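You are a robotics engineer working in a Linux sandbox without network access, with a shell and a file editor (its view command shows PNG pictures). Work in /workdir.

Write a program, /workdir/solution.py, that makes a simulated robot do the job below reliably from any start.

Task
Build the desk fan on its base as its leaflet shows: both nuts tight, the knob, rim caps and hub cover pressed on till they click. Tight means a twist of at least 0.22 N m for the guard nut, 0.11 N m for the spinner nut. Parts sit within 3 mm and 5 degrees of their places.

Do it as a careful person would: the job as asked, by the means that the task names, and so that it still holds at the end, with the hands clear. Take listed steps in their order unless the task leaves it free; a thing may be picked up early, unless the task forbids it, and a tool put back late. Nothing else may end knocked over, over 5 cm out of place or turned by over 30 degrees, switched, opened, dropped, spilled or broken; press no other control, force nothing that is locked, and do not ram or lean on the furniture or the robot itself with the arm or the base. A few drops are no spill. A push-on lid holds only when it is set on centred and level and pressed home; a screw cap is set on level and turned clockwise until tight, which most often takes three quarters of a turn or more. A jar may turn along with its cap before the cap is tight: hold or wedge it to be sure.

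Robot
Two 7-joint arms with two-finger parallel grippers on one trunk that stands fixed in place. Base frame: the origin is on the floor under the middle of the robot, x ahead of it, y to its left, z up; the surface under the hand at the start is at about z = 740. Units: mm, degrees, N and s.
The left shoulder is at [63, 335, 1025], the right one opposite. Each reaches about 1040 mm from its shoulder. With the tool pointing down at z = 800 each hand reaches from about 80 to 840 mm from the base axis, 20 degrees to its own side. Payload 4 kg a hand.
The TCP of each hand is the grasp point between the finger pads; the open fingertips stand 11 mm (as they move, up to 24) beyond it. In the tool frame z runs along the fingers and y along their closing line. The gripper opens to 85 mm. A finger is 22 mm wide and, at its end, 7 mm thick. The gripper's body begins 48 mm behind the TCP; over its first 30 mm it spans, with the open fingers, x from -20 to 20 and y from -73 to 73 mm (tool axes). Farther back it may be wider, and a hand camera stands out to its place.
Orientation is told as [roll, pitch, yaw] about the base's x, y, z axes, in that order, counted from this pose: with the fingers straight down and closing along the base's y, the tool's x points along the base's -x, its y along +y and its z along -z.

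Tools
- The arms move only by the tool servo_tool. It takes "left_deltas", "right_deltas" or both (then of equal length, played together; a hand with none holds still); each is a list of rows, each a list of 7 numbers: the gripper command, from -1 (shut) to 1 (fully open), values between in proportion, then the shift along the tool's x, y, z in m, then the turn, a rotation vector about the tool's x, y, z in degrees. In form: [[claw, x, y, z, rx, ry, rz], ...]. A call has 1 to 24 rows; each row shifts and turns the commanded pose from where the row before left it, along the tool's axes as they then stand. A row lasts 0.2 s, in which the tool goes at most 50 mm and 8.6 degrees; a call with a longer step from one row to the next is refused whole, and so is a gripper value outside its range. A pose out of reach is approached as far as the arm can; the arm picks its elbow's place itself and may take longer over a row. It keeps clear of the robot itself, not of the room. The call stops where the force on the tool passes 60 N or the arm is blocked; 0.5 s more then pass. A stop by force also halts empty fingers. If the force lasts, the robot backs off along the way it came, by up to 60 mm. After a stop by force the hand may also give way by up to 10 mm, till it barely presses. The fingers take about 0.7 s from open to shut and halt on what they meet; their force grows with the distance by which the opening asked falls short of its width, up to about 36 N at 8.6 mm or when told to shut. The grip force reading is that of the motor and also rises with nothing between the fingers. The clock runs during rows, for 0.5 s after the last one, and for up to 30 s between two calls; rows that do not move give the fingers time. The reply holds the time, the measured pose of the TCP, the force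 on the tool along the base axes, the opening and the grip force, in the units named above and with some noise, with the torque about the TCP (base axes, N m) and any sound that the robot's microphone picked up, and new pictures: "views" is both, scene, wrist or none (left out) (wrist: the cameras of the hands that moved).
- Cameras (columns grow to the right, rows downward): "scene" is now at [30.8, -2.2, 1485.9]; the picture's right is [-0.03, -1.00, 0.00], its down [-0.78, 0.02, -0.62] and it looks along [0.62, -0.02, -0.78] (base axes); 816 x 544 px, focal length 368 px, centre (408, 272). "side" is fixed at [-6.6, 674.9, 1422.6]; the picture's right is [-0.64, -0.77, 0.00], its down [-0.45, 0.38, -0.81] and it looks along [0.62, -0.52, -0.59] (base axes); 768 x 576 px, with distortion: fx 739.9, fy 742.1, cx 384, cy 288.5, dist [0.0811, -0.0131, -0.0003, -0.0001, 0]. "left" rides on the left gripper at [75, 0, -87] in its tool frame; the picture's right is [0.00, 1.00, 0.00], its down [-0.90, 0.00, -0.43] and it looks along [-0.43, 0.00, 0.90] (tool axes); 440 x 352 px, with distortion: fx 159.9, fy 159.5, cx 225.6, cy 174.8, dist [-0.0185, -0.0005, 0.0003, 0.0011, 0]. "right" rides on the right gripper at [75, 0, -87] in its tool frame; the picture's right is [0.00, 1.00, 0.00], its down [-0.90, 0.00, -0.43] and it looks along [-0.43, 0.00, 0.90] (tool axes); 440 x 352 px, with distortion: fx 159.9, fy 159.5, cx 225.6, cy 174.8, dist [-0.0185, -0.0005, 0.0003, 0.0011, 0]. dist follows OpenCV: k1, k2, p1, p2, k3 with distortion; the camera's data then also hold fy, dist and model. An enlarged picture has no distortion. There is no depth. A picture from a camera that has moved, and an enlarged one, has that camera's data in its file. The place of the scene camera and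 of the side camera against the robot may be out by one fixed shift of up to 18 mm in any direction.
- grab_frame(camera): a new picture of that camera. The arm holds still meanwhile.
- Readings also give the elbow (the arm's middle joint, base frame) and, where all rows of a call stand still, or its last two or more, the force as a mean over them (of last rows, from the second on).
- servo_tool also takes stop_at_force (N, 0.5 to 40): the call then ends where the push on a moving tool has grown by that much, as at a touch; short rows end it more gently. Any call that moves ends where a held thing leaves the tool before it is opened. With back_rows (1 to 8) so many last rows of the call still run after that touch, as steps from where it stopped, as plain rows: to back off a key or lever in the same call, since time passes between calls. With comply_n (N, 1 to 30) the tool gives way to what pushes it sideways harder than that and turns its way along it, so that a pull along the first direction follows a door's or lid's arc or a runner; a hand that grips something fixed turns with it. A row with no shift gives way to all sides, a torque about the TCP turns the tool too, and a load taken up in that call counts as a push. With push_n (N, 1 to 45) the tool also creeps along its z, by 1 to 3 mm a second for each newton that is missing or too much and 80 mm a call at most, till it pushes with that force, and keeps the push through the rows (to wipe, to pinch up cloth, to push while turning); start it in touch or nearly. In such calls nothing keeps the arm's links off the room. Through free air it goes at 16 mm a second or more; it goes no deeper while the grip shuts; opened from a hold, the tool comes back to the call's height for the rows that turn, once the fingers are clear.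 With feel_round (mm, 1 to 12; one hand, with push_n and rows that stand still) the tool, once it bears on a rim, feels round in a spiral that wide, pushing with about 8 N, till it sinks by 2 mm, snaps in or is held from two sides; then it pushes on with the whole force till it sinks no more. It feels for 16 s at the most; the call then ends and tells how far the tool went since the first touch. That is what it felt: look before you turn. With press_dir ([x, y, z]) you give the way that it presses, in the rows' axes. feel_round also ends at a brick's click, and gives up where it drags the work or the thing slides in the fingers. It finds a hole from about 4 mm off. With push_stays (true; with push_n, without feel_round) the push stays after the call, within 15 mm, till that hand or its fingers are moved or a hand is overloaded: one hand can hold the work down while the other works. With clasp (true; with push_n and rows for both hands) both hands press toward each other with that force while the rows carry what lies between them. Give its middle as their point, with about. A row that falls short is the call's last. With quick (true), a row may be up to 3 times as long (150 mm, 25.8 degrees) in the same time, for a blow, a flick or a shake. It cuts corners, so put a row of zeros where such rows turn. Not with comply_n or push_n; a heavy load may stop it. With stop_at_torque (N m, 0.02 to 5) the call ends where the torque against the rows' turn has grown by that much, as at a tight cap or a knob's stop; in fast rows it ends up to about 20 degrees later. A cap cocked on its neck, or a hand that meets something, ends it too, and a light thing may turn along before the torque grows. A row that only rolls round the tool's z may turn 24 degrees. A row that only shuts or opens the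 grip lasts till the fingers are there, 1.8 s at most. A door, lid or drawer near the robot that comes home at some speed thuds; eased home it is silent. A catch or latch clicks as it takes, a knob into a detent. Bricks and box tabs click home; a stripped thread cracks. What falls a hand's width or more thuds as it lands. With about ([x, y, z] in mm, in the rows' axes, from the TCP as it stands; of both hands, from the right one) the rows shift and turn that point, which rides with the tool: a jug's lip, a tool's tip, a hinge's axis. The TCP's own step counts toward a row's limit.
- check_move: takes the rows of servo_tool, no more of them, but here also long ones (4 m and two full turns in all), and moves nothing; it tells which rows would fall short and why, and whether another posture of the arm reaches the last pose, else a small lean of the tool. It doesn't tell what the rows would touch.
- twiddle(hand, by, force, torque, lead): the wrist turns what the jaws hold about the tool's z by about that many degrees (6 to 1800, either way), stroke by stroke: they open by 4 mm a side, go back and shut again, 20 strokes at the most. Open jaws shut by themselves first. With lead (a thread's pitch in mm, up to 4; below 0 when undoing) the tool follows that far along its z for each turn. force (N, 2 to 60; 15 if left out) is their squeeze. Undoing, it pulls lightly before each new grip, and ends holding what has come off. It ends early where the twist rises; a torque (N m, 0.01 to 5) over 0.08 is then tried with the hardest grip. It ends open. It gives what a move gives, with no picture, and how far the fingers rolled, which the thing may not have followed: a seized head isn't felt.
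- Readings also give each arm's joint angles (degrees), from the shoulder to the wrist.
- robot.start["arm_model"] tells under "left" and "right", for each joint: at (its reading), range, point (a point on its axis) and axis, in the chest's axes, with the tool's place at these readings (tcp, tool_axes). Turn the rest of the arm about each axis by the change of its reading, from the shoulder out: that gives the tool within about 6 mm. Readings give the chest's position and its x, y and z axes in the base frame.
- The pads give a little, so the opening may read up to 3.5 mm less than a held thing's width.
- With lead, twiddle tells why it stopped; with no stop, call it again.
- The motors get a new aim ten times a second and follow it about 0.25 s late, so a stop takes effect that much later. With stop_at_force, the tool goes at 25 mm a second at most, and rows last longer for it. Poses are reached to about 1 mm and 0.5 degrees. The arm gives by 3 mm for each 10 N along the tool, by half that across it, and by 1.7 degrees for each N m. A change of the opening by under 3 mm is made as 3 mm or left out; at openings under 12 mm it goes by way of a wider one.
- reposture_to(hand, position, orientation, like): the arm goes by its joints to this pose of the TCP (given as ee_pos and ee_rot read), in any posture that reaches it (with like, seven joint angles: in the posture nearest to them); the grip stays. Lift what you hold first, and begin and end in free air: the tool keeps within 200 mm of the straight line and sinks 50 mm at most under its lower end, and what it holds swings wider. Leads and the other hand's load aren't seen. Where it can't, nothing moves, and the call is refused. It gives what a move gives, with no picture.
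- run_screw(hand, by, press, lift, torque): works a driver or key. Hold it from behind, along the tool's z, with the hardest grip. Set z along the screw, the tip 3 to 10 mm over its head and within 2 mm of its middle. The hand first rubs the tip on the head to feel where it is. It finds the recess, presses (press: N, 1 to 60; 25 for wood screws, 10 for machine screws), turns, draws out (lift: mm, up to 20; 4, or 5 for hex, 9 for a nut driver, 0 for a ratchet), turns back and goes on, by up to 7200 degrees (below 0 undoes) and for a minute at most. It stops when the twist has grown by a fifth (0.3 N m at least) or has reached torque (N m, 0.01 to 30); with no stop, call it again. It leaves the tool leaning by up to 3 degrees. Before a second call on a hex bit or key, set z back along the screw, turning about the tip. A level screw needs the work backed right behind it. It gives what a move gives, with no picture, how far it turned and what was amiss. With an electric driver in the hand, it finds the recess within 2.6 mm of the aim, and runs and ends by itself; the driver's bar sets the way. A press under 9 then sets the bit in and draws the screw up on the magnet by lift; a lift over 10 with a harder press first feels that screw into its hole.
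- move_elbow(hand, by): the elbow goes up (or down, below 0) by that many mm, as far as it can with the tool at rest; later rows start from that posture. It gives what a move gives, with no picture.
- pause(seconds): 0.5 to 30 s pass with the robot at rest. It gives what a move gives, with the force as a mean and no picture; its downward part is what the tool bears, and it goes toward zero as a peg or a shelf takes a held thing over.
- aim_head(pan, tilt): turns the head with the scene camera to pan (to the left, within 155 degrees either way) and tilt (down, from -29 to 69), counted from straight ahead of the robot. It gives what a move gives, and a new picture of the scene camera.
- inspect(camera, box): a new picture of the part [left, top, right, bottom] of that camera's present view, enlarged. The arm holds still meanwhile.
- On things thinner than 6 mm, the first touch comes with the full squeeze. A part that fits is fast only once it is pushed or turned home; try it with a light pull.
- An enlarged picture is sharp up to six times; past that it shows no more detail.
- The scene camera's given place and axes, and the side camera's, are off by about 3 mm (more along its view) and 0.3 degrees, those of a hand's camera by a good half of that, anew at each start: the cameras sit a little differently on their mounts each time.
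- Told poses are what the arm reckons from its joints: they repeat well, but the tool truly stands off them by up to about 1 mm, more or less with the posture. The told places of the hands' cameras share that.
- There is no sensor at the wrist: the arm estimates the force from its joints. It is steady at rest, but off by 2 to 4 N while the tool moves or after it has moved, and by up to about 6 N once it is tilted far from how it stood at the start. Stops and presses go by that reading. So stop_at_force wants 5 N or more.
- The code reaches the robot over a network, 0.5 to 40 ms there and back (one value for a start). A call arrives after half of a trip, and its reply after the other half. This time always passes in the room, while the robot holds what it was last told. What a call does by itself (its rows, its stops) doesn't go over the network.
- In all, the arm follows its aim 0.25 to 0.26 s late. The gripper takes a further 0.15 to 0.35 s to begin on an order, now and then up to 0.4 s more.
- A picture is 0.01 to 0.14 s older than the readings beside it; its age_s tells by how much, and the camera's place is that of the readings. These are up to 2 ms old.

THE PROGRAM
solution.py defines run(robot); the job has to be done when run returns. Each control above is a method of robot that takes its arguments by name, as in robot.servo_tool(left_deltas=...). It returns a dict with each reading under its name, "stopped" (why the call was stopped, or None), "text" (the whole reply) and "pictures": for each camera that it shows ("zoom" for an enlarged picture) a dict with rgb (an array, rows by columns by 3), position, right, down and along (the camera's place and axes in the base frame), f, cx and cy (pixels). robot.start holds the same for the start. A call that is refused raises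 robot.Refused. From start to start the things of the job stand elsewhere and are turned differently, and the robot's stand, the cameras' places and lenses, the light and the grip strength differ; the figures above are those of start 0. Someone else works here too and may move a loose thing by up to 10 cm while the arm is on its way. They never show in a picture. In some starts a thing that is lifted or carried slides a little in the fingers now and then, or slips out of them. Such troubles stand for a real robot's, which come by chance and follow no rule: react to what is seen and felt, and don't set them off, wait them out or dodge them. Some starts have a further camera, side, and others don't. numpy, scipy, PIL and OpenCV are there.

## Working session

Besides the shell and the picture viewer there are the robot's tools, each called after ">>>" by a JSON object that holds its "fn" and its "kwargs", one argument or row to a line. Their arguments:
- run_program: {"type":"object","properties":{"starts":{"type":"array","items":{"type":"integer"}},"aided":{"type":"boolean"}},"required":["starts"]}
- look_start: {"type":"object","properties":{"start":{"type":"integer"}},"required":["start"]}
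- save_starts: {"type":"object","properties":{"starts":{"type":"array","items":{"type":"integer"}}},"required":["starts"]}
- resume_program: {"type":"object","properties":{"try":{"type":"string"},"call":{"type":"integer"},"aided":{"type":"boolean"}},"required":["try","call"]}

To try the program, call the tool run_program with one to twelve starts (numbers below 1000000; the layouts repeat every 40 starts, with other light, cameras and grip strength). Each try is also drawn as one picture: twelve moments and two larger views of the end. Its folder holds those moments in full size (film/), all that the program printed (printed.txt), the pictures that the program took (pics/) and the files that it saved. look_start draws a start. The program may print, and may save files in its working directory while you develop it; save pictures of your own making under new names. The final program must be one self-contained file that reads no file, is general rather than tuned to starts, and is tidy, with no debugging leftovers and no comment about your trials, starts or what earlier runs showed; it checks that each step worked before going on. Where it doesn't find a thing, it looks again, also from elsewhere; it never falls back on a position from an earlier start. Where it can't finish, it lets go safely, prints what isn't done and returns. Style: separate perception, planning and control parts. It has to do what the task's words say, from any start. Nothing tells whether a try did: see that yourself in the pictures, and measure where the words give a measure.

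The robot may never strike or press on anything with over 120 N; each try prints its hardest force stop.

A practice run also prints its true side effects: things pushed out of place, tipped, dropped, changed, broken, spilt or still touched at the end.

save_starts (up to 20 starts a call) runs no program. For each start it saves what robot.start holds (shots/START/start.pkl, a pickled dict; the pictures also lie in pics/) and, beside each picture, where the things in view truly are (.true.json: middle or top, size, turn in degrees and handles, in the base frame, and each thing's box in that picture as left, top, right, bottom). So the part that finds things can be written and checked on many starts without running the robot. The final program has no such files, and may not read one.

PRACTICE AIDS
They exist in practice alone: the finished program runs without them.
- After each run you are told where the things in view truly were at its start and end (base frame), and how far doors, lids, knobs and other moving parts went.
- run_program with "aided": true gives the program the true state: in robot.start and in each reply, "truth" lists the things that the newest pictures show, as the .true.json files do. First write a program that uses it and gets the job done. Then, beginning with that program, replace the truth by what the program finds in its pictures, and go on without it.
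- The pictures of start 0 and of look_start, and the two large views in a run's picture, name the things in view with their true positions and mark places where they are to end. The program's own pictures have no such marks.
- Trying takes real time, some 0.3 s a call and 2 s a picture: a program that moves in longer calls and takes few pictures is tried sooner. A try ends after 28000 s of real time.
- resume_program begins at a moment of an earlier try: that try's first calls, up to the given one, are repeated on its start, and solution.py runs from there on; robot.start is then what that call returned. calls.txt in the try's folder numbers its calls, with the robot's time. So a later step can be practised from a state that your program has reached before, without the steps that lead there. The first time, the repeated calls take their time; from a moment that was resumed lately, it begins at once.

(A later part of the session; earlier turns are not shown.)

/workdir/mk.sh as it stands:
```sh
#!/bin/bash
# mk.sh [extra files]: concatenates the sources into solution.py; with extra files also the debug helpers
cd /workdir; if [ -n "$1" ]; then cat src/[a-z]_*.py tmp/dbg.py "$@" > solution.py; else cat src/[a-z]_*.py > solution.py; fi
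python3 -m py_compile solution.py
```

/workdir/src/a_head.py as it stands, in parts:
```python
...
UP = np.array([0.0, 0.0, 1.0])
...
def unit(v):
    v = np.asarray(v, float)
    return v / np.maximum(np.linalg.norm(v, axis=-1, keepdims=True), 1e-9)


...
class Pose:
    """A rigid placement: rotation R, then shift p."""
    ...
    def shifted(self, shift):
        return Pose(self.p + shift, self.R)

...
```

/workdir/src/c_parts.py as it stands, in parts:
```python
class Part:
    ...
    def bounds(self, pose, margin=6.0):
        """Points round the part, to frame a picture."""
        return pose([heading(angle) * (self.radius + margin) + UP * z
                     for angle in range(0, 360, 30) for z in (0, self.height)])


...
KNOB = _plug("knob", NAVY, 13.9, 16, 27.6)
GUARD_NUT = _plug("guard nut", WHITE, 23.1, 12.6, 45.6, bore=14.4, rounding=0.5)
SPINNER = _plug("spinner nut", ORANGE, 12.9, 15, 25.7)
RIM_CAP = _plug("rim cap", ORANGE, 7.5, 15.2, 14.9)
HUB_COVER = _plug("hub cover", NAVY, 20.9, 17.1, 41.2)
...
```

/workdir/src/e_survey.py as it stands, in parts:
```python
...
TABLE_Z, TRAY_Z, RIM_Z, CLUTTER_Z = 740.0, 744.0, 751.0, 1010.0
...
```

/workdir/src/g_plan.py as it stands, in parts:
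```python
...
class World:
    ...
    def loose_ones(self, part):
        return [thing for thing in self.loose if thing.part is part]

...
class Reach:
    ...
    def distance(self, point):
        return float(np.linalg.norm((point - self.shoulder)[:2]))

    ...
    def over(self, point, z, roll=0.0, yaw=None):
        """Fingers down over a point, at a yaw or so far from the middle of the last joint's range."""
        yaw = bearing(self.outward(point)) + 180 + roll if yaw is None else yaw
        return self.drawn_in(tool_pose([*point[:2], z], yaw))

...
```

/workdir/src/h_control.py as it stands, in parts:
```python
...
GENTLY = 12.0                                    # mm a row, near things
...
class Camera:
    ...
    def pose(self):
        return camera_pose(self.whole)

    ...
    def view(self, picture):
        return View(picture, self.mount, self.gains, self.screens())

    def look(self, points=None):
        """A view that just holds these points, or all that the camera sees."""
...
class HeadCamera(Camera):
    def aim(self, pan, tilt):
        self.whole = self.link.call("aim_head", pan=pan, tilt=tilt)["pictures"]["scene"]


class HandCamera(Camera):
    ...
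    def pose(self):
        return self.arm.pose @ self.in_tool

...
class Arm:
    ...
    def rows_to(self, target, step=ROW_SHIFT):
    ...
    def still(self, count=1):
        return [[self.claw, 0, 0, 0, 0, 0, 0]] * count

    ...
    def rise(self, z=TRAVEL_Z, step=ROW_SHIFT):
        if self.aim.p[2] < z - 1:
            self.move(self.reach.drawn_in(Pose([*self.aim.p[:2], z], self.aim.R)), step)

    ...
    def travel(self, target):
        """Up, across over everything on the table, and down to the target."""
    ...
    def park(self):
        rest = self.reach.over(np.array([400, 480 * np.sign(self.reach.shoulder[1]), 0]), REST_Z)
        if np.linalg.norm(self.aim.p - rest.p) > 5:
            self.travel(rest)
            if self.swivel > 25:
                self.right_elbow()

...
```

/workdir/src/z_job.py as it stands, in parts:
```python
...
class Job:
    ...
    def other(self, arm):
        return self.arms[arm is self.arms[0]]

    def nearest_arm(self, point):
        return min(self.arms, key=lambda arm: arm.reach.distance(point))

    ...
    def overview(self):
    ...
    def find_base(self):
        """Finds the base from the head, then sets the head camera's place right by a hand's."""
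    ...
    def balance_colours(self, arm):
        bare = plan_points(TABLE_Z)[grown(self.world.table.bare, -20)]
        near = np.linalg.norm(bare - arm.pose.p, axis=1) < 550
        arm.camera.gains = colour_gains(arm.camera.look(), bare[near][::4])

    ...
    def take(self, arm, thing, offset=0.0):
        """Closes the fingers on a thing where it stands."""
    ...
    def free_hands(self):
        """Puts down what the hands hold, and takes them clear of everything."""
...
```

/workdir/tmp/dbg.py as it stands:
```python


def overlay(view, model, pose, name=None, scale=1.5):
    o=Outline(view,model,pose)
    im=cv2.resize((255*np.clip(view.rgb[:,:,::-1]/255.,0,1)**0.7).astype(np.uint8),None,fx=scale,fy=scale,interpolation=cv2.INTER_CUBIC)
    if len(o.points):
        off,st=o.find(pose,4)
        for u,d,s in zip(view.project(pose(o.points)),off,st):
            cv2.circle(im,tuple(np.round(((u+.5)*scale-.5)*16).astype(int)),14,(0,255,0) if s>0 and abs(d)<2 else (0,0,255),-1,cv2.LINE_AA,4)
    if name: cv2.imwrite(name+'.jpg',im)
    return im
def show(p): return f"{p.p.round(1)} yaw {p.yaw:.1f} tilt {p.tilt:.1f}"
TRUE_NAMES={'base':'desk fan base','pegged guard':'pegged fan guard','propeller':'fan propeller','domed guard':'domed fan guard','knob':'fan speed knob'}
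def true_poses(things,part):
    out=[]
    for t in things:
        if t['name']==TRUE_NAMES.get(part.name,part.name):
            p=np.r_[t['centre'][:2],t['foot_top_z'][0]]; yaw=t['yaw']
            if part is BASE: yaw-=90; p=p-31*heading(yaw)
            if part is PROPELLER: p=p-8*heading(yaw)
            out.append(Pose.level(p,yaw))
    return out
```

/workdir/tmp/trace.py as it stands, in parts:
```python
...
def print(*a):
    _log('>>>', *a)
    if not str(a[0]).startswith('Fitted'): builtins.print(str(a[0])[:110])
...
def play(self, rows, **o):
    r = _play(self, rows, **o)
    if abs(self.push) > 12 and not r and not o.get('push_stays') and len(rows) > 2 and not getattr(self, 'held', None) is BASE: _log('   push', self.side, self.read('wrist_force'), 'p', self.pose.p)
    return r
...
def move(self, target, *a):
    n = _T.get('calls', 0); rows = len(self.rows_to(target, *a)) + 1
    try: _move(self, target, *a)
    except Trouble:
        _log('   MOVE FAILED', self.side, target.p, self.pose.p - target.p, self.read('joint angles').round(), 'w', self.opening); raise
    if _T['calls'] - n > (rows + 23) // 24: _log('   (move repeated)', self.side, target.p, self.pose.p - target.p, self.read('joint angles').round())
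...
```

View /workdir/tmp/m.png

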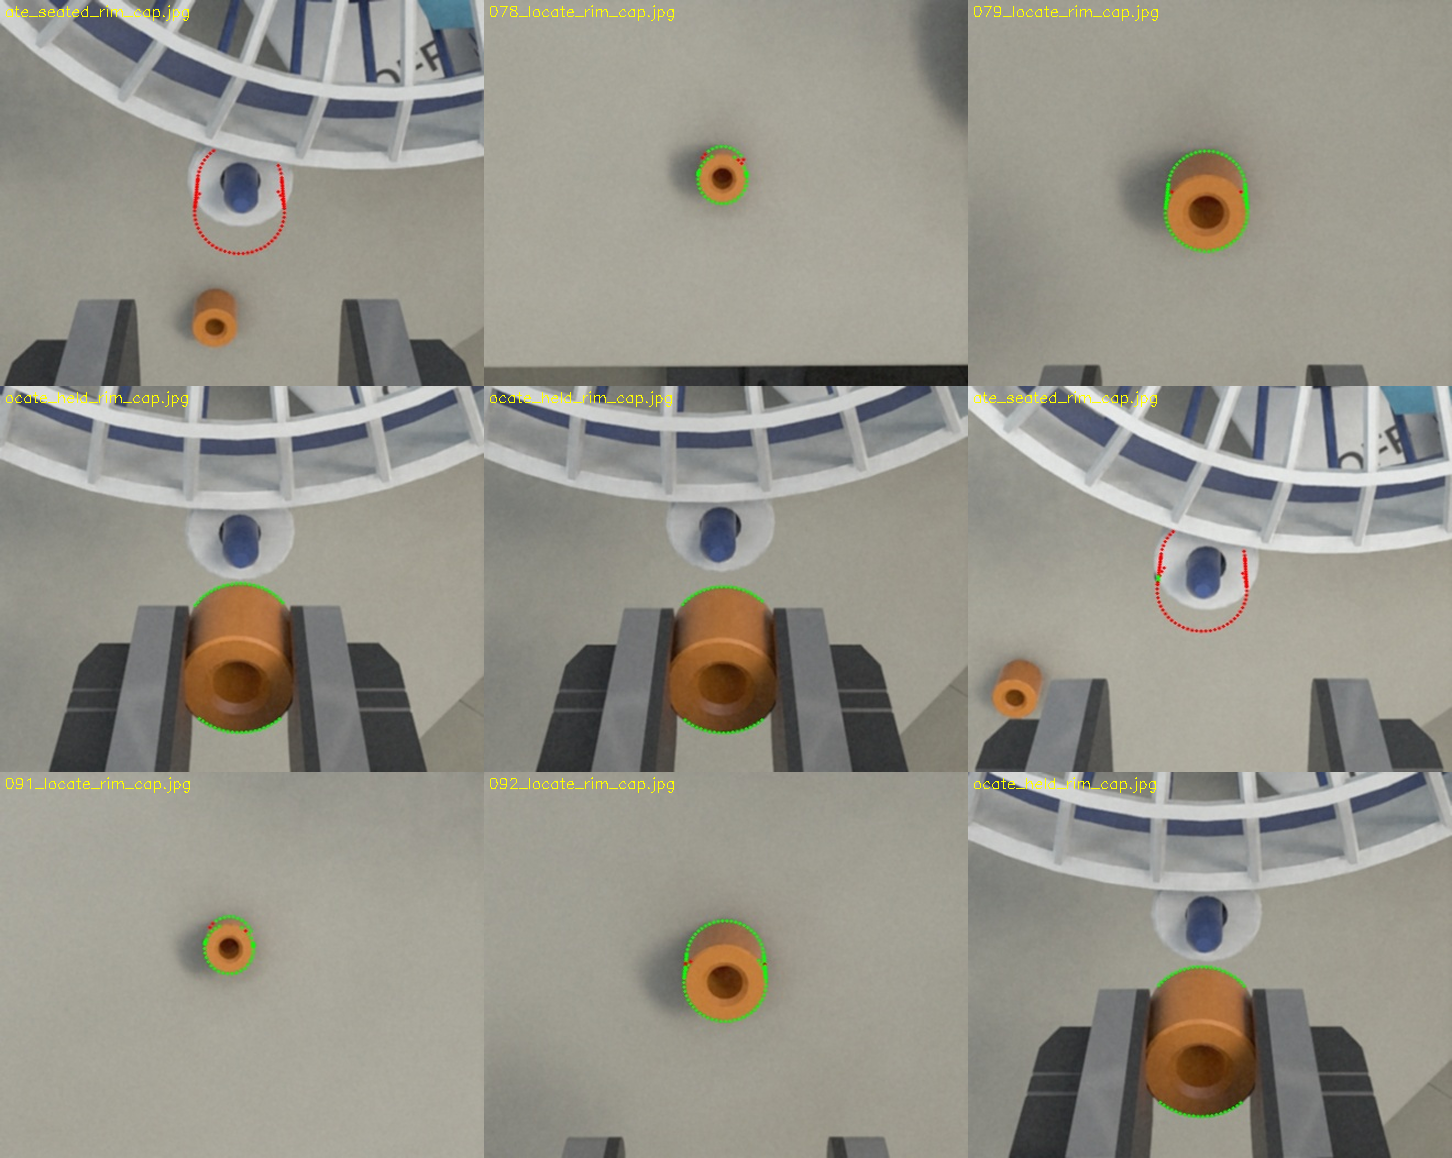

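```bash
cd /workdir
cat > tmp/e30.py <<'EOF'

def keep(view, tag, link, **more):
    pickle.dump(dict(picture={k: v for k, v in view.picture.items() if k != 'rgb'}, png=cv2.imencode('.jpg', view.picture['rgb'], [cv2.IMWRITE_JPEG_QUALITY, 96])[1], pose=(view.pose.p, view.pose.R), gains=view.rgb.sum((0, 1)) / view.picture['rgb'].sum((0, 1)), hand=[(h.p, h.R) for _, h in view.screens], truth=link.reading.get('truth'), widths=[link.reading[k + '_gripper_width'] for k in ('left', 'right')], **more), open(tag + '.pkl', 'wb'))
def run(robot):
    job = Job(robot); link, world = job.link, job.world
    seed = int(abs(robot.start['left_ee_pos'][0]) * 10)
    job.find_base()
    for arm in job.arms: arm.park()
    for arm in job.arms:
        arm.travel(arm.reach.over(np.array([450, np.sign(arm.reach.shoulder[1]) * 250, 0]), 985)); job.balance_colours(arm); arm.park()
    variants = [(215, 45), (215, 15), (60, 45), (60, 20), (30, 20), (170, 0)]
    k = 0
    for part in (RIM_CAP, RIM_CAP, RIM_CAP, RIM_CAP, KNOB, SPINNER, GUARD_NUT, HUB_COVER):
        k += 1
        try:
            thing = world.loose_ones(part)[0]; arm = job.nearest_arm(thing.pose.p); job.other(arm).park()
            job.take(arm, thing); world.loose.remove(thing)
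            h, v = variants[(seed + k) % 6]
            side = np.sign(arm.reach.shoulder[1])
            at = np.array([350 + 30 * (k % 2), side * (-120 + 75 * k if side > 0 else 250), 0.])
            way = unit([-0.3, -side, 0]); z = arm.aim.p[2] - thing.pose.p[2] + TABLE_Z + h
            arm.rise(900, GENTLY)
            arm.move(Pose(np.r_[at[:2], 900] - way * 3 * v, arm.aim.R)); arm.move(Pose([*arm.aim.p[:2], z], arm.aim.R))
            rows = arm.rows_to(arm.aim.shifted(way * 5 * v + UP * .1), max(v, 1) + .1)
            for row in rows[(1 if v else 0):]: row[0] = 1.0
            arm.claw = 1.0; arm.held = None
            arm.play(rows + arm.still(12)); arm.rise()
            arm.travel(arm.reach.over(at, 1040)); arm.camera.look()
            name = TRUE_NAMES.get(part.name, part.name)
            known = [t.pose.p for t in world.loose_ones(part)] + getattr(job, 'done', [])
            ts = [t for t in link.reading['truth'] if t['name'] == name and all(np.linalg.norm(np.array(t['centre'][:2]) - q[:2]) > 12 for q in known)]
            if not ts: builtins.print(part.name, h, v, 'LOST'); continue
            t = ts[0]; c = np.array(t['centre'], float); job.done = getattr(job, 'done', []) + [c]
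            builtins.print(part.name, h, v, 'tilt', t['tilt'], 'went', (c - at)[:2].round(), 'z', c[2])
            if c[2] > 700 and arm.reach.distance(c) < 680 and (t['tilt'] > 20 or k > 4):
                for zz in (985, 840):
                    arm.travel(arm.reach.over(c, zz)); keep(arm.camera.look(part.bounds(Pose([*c[:2], TABLE_Z]), 22)), f'drop{k}_{zz}', link, part=part.name, true=t)
        except (Trouble, IndexError) as e:
            builtins.print(part.name, e); job.free_hands()
    job.free_hands(); keep(job.overview(), 'over', link)
EOF
./mk.sh tmp/trace.py tmp/e30.py
```

```text
(no output)
```

>>> {"fn": "run_program", "kwargs": {
  "starts": [43,45,46,47,49,50],
  "aided": true
}}

```text
start 43: the program ran to its end; ended at 293 s after 177 calls; force stops 0; side effects: none; picture: runs/030_start43/film.png
truly, at the start (base frame, mm): desk fan base middle [720.0, -22.0, 818.0], turned 101.0 degrees; pegged fan guard middle [741.0, 185.0, 770.0], turned -90.0 degrees; fan propeller middle [640.0, -247.0, 757.0], turned -89.0 degrees; domed fan guard middle [739.0, -395.0, 767.0], turned -89.0 degrees; guard nut middle [796.0, 325.0, 750.0], turned -90.0 degrees; spinner nut middle [726.0, 325.0, 751.0], turned -90.0 degrees; rim cap middle [609.0, 270.0, 751.0], turned -90.0 degrees; rim cap middle [609.0, 220.0, 751.0], turned -90.0 degrees; rim cap middle [609.0, 170.0, 751.0], turned -90.0 degrees; rim cap middle [609.0, 120.0, 751.0], turned -90.0 degrees; hub cover middle [583.0, -416.0, 752.0], turned 76.0 degrees; fan speed knob middle [637.0, 416.0, 748.0], turned -131.0 degrees; fan nuts tray middle [711.0, 225.0, 745.0], turned -90.0 degrees; fan blade tray middle [695.0, -324.0, 745.0], turned -89.0 degrees
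truly, at the end (base frame, mm): desk fan base middle [720.0, -22.0, 818.0], turned 101.0 degrees; pegged fan guard middle [741.0, 185.0, 770.0], turned -90.0 degrees; fan propeller middle [640.0, -247.0, 757.0], turned -89.0 degrees; domed fan guard middle [739.0, -395.0, 767.0], turned -89.0 degrees; guard nut middle [382.0, 402.0, 746.0], turned -90.0 degrees; spinner nut middle [419.0, 337.0, 747.0], turned -70.0 degrees; rim cap middle [315.0, 201.0, 747.0], turned -156.0 degrees; rim cap middle [348.0, 22.0, 747.0], turned -119.0 degrees; rim cap middle [377.0, 10.0, 748.0], turned 76.0 degrees; rim cap middle [361.0, -115.0, 748.0], turned -15.0 degrees; hub cover middle [348.0, -252.0, 748.0], turned 74.0 degrees; fan speed knob middle [381.0, 240.0, 748.0], turned -142.0 degrees; stock card middle [190.0, -667.0, 851.0], turned -176.0 degrees
rim cap 60 20 tilt 90 went [-19. -70.] z 748.0
rim cap 30 20 tilt 90 went [12.  9.] z 748.0
rim cap 170 0 tilt 180 went [-32. -83.] z 747.0
rim cap 215 45 tilt 180 went [-35.  21.] z 747.0
knob 215 15 tilt 0 went [  1. -15.] z 748.0
spinner nut 60 45 tilt 180 went [69.  7.] z 747.0
guard nut 60 20 tilt 0 went [ 2. -3.] z 746.0
hub cover 30 20 tilt 0 went [-2. -2.] z 748.0

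start 45: the program ran to its end; ended at 288 s after 167 calls; force stops 0; side effects: dfan cap0 on the floor; picture: runs/030_start45/film.png
truly, at the start (base frame, mm): desk fan base middle [679.0, 15.0, 818.0], turned 103.0 degrees; pegged fan guard middle [709.0, 267.0, 770.0], turned -87.0 degrees; fan propeller middle [654.0, -214.0, 757.0], turned -97.0 degrees; domed fan guard middle [734.0, -374.0, 767.0], turned -97.0 degrees; guard nut middle [757.0, 409.0, 750.0], turned -87.0 degrees; spinner nut middle [687.0, 406.0, 751.0], turned -87.0 degrees; rim cap middle [573.0, 345.0, 751.0], turned -87.0 degrees; rim cap middle [576.0, 295.0, 751.0], turned -87.0 degrees; rim cap middle [578.0, 245.0, 751.0], turned -87.0 degrees; rim cap middle [581.0, 195.0, 751.0], turned -87.0 degrees; hub cover middle [621.0, -348.0, 752.0], turned 175.0 degrees; fan speed knob middle [581.0, 431.0, 752.0], turned 43.0 degrees; fan blade tray middle [700.0, -298.0, 745.0], turned -97.0 degrees; fan nuts tray middle [677.0, 305.0, 745.0], turned -87.0 degrees
truly, at the end (base frame, mm): desk fan base middle [679.0, 15.0, 818.0], turned 103.0 degrees; pegged fan guard middle [709.0, 267.0, 770.0], turned -87.0 degrees; fan propeller middle [654.0, -214.0, 757.0], turned -97.0 degrees; domed fan guard middle [734.0, -374.0, 767.0], turned -97.0 degrees; guard nut middle [380.0, 404.0, 746.0], turned -99.0 degrees; spinner nut middle [362.0, 346.0, 747.0], turned -88.0 degrees; rim cap middle [377.0, -222.0, 8.0], turned 138.0 degrees; rim cap middle [410.0, 215.0, 747.0], turned -14.0 degrees; rim cap middle [362.0, 221.0, 747.0], turned 159.0 degrees; rim cap middle [362.0, -101.0, 747.0], turned -98.0 degrees; hub cover middle [350.0, -259.0, 748.0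], turned 174.0 degrees; fan speed knob middle [389.0, 219.0, 748.0], turned -13.0 degrees; stock card middle [190.0, -617.0, 851.0], turned -176.0 degrees
rim cap 170 0 tilt 0 went [-18. -56.] z 747.0
rim cap 215 45 tilt 90 went [  42. -265.] z 8.0
rim cap 215 15 tilt 90 went [  -3. -327.] z 8.0
rim cap 60 45 tilt 90 went [59. 35.] z 748.0
knob 60 20 tilt 180 went [  9. -36.] z 748.0
spinner nut 30 20 tilt 0 went [12. 16.] z 747.0
guard nut 170 0 tilt 0 went [ 0. -1.] z 746.0
hub cover 215 45 tilt 0 went [ 0. -9.] z 748.0

start 46: the program ran to its end; ended at 272 s after 162 calls; force stops 0; side effects: none; picture: runs/030_start46/film.png
truly, at the start (base frame, mm): desk fan base middle [691.0, 31.0, 818.0], turned 82.0 degrees; pegged fan guard middle [691.0, 235.0, 770.0], turned -90.0 degrees; fan propeller middle [612.0, -182.0, 757.0], turned -90.0 degrees; domed fan guard middle [709.0, -332.0, 767.0], turned -90.0 degrees; guard nut middle [746.0, 375.0, 750.0], turned -90.0 degrees; spinner nut middle [676.0, 375.0, 751.0], turned -90.0 degrees; rim cap middle [559.0, 320.0, 751.0], turned -90.0 degrees; rim cap middle [559.0, 270.0, 751.0], turned -90.0 degrees; rim cap middle [559.0, 220.0, 751.0], turned -90.0 degrees; rim cap middle [559.0, 170.0, 751.0], turned -90.0 degrees; hub cover middle [576.0, -366.0, 752.0], turned -118.0 degrees; fan speed knob middle [572.0, 466.0, 748.0], turned -60.0 degrees; fan nuts tray middle [661.0, 275.0, 745.0], turned -90.0 degrees; fan blade tray middle [666.0, -260.0, 745.0], turned -90.0 degrees
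truly, at the end (base frame, mm): desk fan base middle [691.0, 31.0, 818.0], turned 82.0 degrees; pegged fan guard middle [691.0, 235.0, 770.0], turned -90.0 degrees; fan propeller middle [612.0, -182.0, 757.0], turned -90.0 degrees; domed fan guard middle [709.0, -332.0, 767.0], turned -90.0 degrees; guard nut middle [399.0, 404.0, 746.0], turned -103.0 degrees; spinner nut middle [336.0, 316.0, 747.0], turned -88.0 degrees; rim cap middle [358.0, 202.0, 747.0], turned -84.0 degrees; rim cap middle [382.0, 128.0, 747.0], turned -92.0 degrees; rim cap middle [375.0, -12.0, 747.0], turned -97.0 degrees; rim cap middle [336.0, 109.0, 748.0], turned -157.0 degrees; hub cover middle [344.0, -271.0, 748.0], turned -115.0 degrees; fan speed knob middle [381.0, 199.0, 748.0], turned 71.0 degrees; stock card middle [140.0, -617.0, 851.0], turned -176.0 degrees
rim cap 215 15 tilt 0 went [-5. 33.] z 747.0
rim cap 60 45 tilt 90 went [-14.  79.] z 748.0
rim cap 60 20 tilt 0 went [ 2. 23.] z 747.0
rim cap 30 20 tilt 0 went [ 8. 22.] z 747.0
knob 170 0 tilt 180 went [  1. -56.] z 748.0
spinner nut 215 45 tilt 0 went [-14. -14.] z 747.0
guard nut 215 15 tilt 0 went [19. -1.] z 746.0
hub cover 60 45 tilt 0 went [ -6. -21.] z 748.0

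start 47: the program ran to its end; ended at 287 s after 171 calls; force stops 0; side effects: none; picture: runs/030_start47/film.png
truly, at the start (base frame, mm): desk fan base middle [592.0, 62.0, 818.0], turned -89.0 degrees; pegged fan guard middle [641.0, 285.0, 770.0], turned -90.0 degrees; fan propeller middle [542.0, -139.0, 757.0], turned -86.0 degrees; domed fan guard middle [651.0, -281.0, 767.0], turned -86.0 degrees; guard nut middle [696.0, 425.0, 750.0], turned -90.0 degrees; spinner nut middle [626.0, 425.0, 751.0], turned -90.0 degrees; rim cap middle [509.0, 370.0, 751.0], turned -90.0 degrees; rim cap middle [509.0, 320.0, 751.0], turned -90.0 degrees; rim cap middle [509.0, 270.0, 751.0], turned -90.0 degrees; rim cap middle [509.0, 220.0, 751.0], turned -90.0 degrees; hub cover middle [505.0, -264.0, 752.0], turned 127.0 degrees; fan speed knob middle [552.0, 515.0, 748.0], turned 99.0 degrees; fan nuts tray middle [611.0, 325.0, 745.0], turned -90.0 degrees; fan blade tray middle [603.0, -212.0, 745.0], turned -86.0 degrees
truly, at the end (base frame, mm): desk fan base middle [592.0, 62.0, 818.0], turned -89.0 degrees; pegged fan guard middle [641.0, 285.0, 770.0], turned -90.0 degrees; fan propeller middle [542.0, -139.0, 757.0], turned -86.0 degrees; domed fan guard middle [651.0, -281.0, 767.0], turned -86.0 degrees; guard nut middle [439.0, 266.0, 746.0], turned -96.0 degrees; spinner nut middle [335.0, 354.0, 747.0], turned 180.0 degrees; rim cap middle [390.0, 206.0, 747.0], turned 120.0 degrees; rim cap middle [320.0, -41.0, 747.0], turned -81.0 degrees; rim cap middle [363.0, 195.0, 748.0], turned -66.0 degrees; rim cap middle [356.0, 29.0, 747.0], turned -91.0 degrees; hub cover middle [431.0, -397.0, 749.0], turned -81.0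 degrees; fan speed knob middle [381.0, 249.0, 748.0], turned 92.0 degrees; stock card middle [90.0, -567.0, 851.0], turned -176.0 degrees; fan nuts tray middle [611.0, 325.0, 745.0], turned -90.0 degrees
rim cap 215 45 tilt 180 went [-60.   4.] z 747.0
rim cap 215 15 tilt 0 went [ 6. -1.] z 747.0
rim cap 60 45 tilt 180 went [ 10. 101.] z 747.0
rim cap 60 20 tilt 90 went [13. 15.] z 748.0
knob 30 20 tilt 0 went [ 1. -6.] z 748.0
spinner nut 170 0 tilt 180 went [-15.  24.] z 747.0
guard nut 215 45 tilt 0 went [  59. -139.] z 746.0
hub cover 215 15 tilt 180 went [  81. -147.] z 749.0

start 49: the program ran to its end; ended at 286 s after 175 calls; force stops 0; side effects: none; picture: runs/030_start49/film.png
truly, at the start (base frame, mm): desk fan base middle [741.0, -37.0, 818.0], turned -92.0 degrees; pegged fan guard middle [732.0, 187.0, 770.0], turned -91.0 degrees; fan propeller middle [647.0, -220.0, 757.0], turned -94.0 degrees; domed fan guard middle [735.0, -375.0, 767.0], turned -94.0 degrees; guard nut middle [789.0, 326.0, 750.0], turned -91.0 degrees; spinner nut middle [719.0, 327.0, 751.0], turned -91.0 degrees; rim cap middle [601.0, 274.0, 751.0], turned -91.0 degrees; rim cap middle [600.0, 224.0, 751.0], turned -91.0 degrees; rim cap middle [600.0, 174.0, 751.0], turned -91.0 degrees; rim cap middle [599.0, 124.0, 751.0], turned -91.0 degrees; hub cover middle [601.0, -343.0, 752.0], turned -120.0 degrees; fan speed knob middle [557.0, 446.0, 748.0], turned 80.0 degrees; fan blade tray middle [697.0, -301.0, 745.0], turned -94.0 degrees; fan nuts tray middle [703.0, 228.0, 745.0], turned -91.0 degrees
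truly, at the end (base frame, mm): desk fan base middle [741.0, -37.0, 818.0], turned -92.0 degrees; pegged fan guard middle [732.0, 187.0, 770.0], turned -91.0 degrees; fan propeller middle [647.0, -220.0, 757.0], turned -94.0 degrees; domed fan guard middle [735.0, -375.0, 767.0], turned -94.0 degrees; guard nut middle [387.0, 412.0, 746.0], turned -89.0 degrees; spinner nut middle [347.0, 373.0, 747.0], turned 101.0 degrees; rim cap middle [362.0, -40.0, 747.0], turned -73.0 degrees; rim cap middle [376.0, 229.0, 747.0], turned 26.0 degrees; rim cap middle [384.0, 70.0, 747.0], turned 86.0 degrees; rim cap middle [412.0, -40.0, 747.0], turned -50.0 degrees; hub cover middle [305.0, -255.0, 748.0], turned -106.0 degrees; fan speed knob middle [384.0, 274.0, 748.0], turned 82.0 degrees; stock card middle [190.0, -667.0, 851.0], turned -176.0 degrees
rim cap 215 45 tilt 180 went [32.  5.] z 747.0
rim cap 215 15 tilt 0 went [ 12. -70.] z 747.0
rim cap 60 45 tilt 180 went [  4. -35.] z 747.0
rim cap 60 20 tilt 180 went [26. 49.] z 747.0
knob 30 20 tilt 0 went [ 4. 19.] z 748.0
spinner nut 170 0 tilt 180 went [-3. 43.] z 747.0
guard nut 215 45 tilt 0 went [7. 7.] z 746.0
hub cover 215 15 tilt 0 went [-45.  -5.] z 748.0

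start 50: the program ran to its end; ended at 267 s after 156 calls; force stops 0; side effects: none; picture: runs/030_start50/film.png
truly, at the start (base frame, mm): desk fan base middle [602.0, 39.0, 818.0], turned -90.0 degrees; pegged fan guard middle [621.0, 230.0, 770.0], turned -91.0 degrees; fan propeller middle [553.0, -158.0, 757.0], turned -94.0 degrees; domed fan guard middle [639.0, -314.0, 767.0], turned -94.0 degrees; guard nut middle [678.0, 369.0, 750.0], turned -91.0 degrees; spinner nut middle [608.0, 370.0, 751.0], turned -91.0 degrees; rim cap middle [490.0, 317.0, 751.0], turned -91.0 degrees; rim cap middle [489.0, 267.0, 751.0], turned -91.0 degrees; rim cap middle [489.0, 217.0, 751.0], turned -91.0 degrees; rim cap middle [488.0, 167.0, 751.0], turned -91.0 degrees; hub cover middle [501.0, -353.0, 752.0], turned -35.0 degrees; fan speed knob middle [535.0, 484.0, 748.0], turned 25.0 degrees; fan blade tray middle [602.0, -239.0, 745.0], turned -94.0 degrees; fan nuts tray middle [591.0, 270.0, 745.0], turned -91.0 degrees
truly, at the end (base frame, mm): desk fan base middle [602.0, 39.0, 818.0], turned -90.0 degrees; pegged fan guard middle [621.0, 230.0, 770.0], turned -91.0 degrees; fan propeller middle [553.0, -158.0, 757.0], turned -94.0 degrees; domed fan guard middle [639.0, -314.0, 767.0], turned -94.0 degrees; guard nut middle [382.0, 405.0, 746.0], turned -100.0 degrees; spinner nut middle [534.0, 358.0, 751.0], turned -82.0 degrees; rim cap middle [386.0, 64.0, 747.0], turned 113.0 degrees; rim cap middle [347.0, 77.0, 747.0], turned -78.0 degrees; rim cap middle [352.0, 196.0, 747.0], turned -105.0 degrees; rim cap middle [398.0, -10.0, 747.0], turned 25.0 degrees; hub cover middle [349.0, -253.0, 748.0], turned -29.0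 degrees; fan speed knob middle [386.0, 279.0, 748.0], turned 28.0 degrees; stock card middle [90.0, -617.0, 851.0], turned -176.0 degrees; fan nuts tray middle [591.0, 270.0, 745.0], turned -91.0 degrees
rim cap 170 0 tilt 180 went [18. 35.] z 747.0
rim cap 215 45 tilt 0 went [-3. 47.] z 747.0
rim cap 215 15 tilt 180 went [  6. -41.] z 747.0
rim cap 60 45 tilt 0 went [ 2. 16.] z 747.0
knob 60 20 tilt 0 went [ 6. 24.] z 748.0
spinner nut the fingers did not get the spinner nut
guard nut 170 0 tilt 0 went [2. 0.] z 746.0
hub cover 215 45 tilt 0 went [-1. -3.] z 748.0
```

```bash
cd /workdir; ls; wc -l src/*.py; cat mk.sh; cat tr.sh
```

```text
__pycache__
bak
mk.sh
pics
runs
shots
solution.py
src
start0
tmp
tr.sh
   90 src/a_head.py
  124 src/b_solids.py
  108 src/c_parts.py
  204 src/d_fit.py
  192 src/e_survey.py
   75 src/f_measure.py
  283 src/g_plan.py
  289 src/h_control.py
  456 src/z_job.py
 1821 total
#!/bin/bash
# mk.sh [extra files]: concatenates the sources into solution.py; with extra files also the debug helpers
cd /workdir; if [ -n "$1" ]; then cat src/[a-z]_*.py tmp/dbg.py "$@" > solution.py; else cat src/[a-z]_*.py > solution.py; fi
python3 -m py_compile solution.py
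#!/bin/bash
# tr.sh RUN_DIR [from-pattern] [lines]: compact trace
sed -n "/${2:-.}/,\$p" /workdir/runs/$1/trace.txt | grep -v "stroke\|servo_tool [a-z]* touch\|  free \|  push " | sed 's/ cpu .*//; s/  */ /g; s/\[ /[/g; s/_locate//; s/ tilt 0.[01] / /' | cut -c1-170 | head -${3:-60}
```

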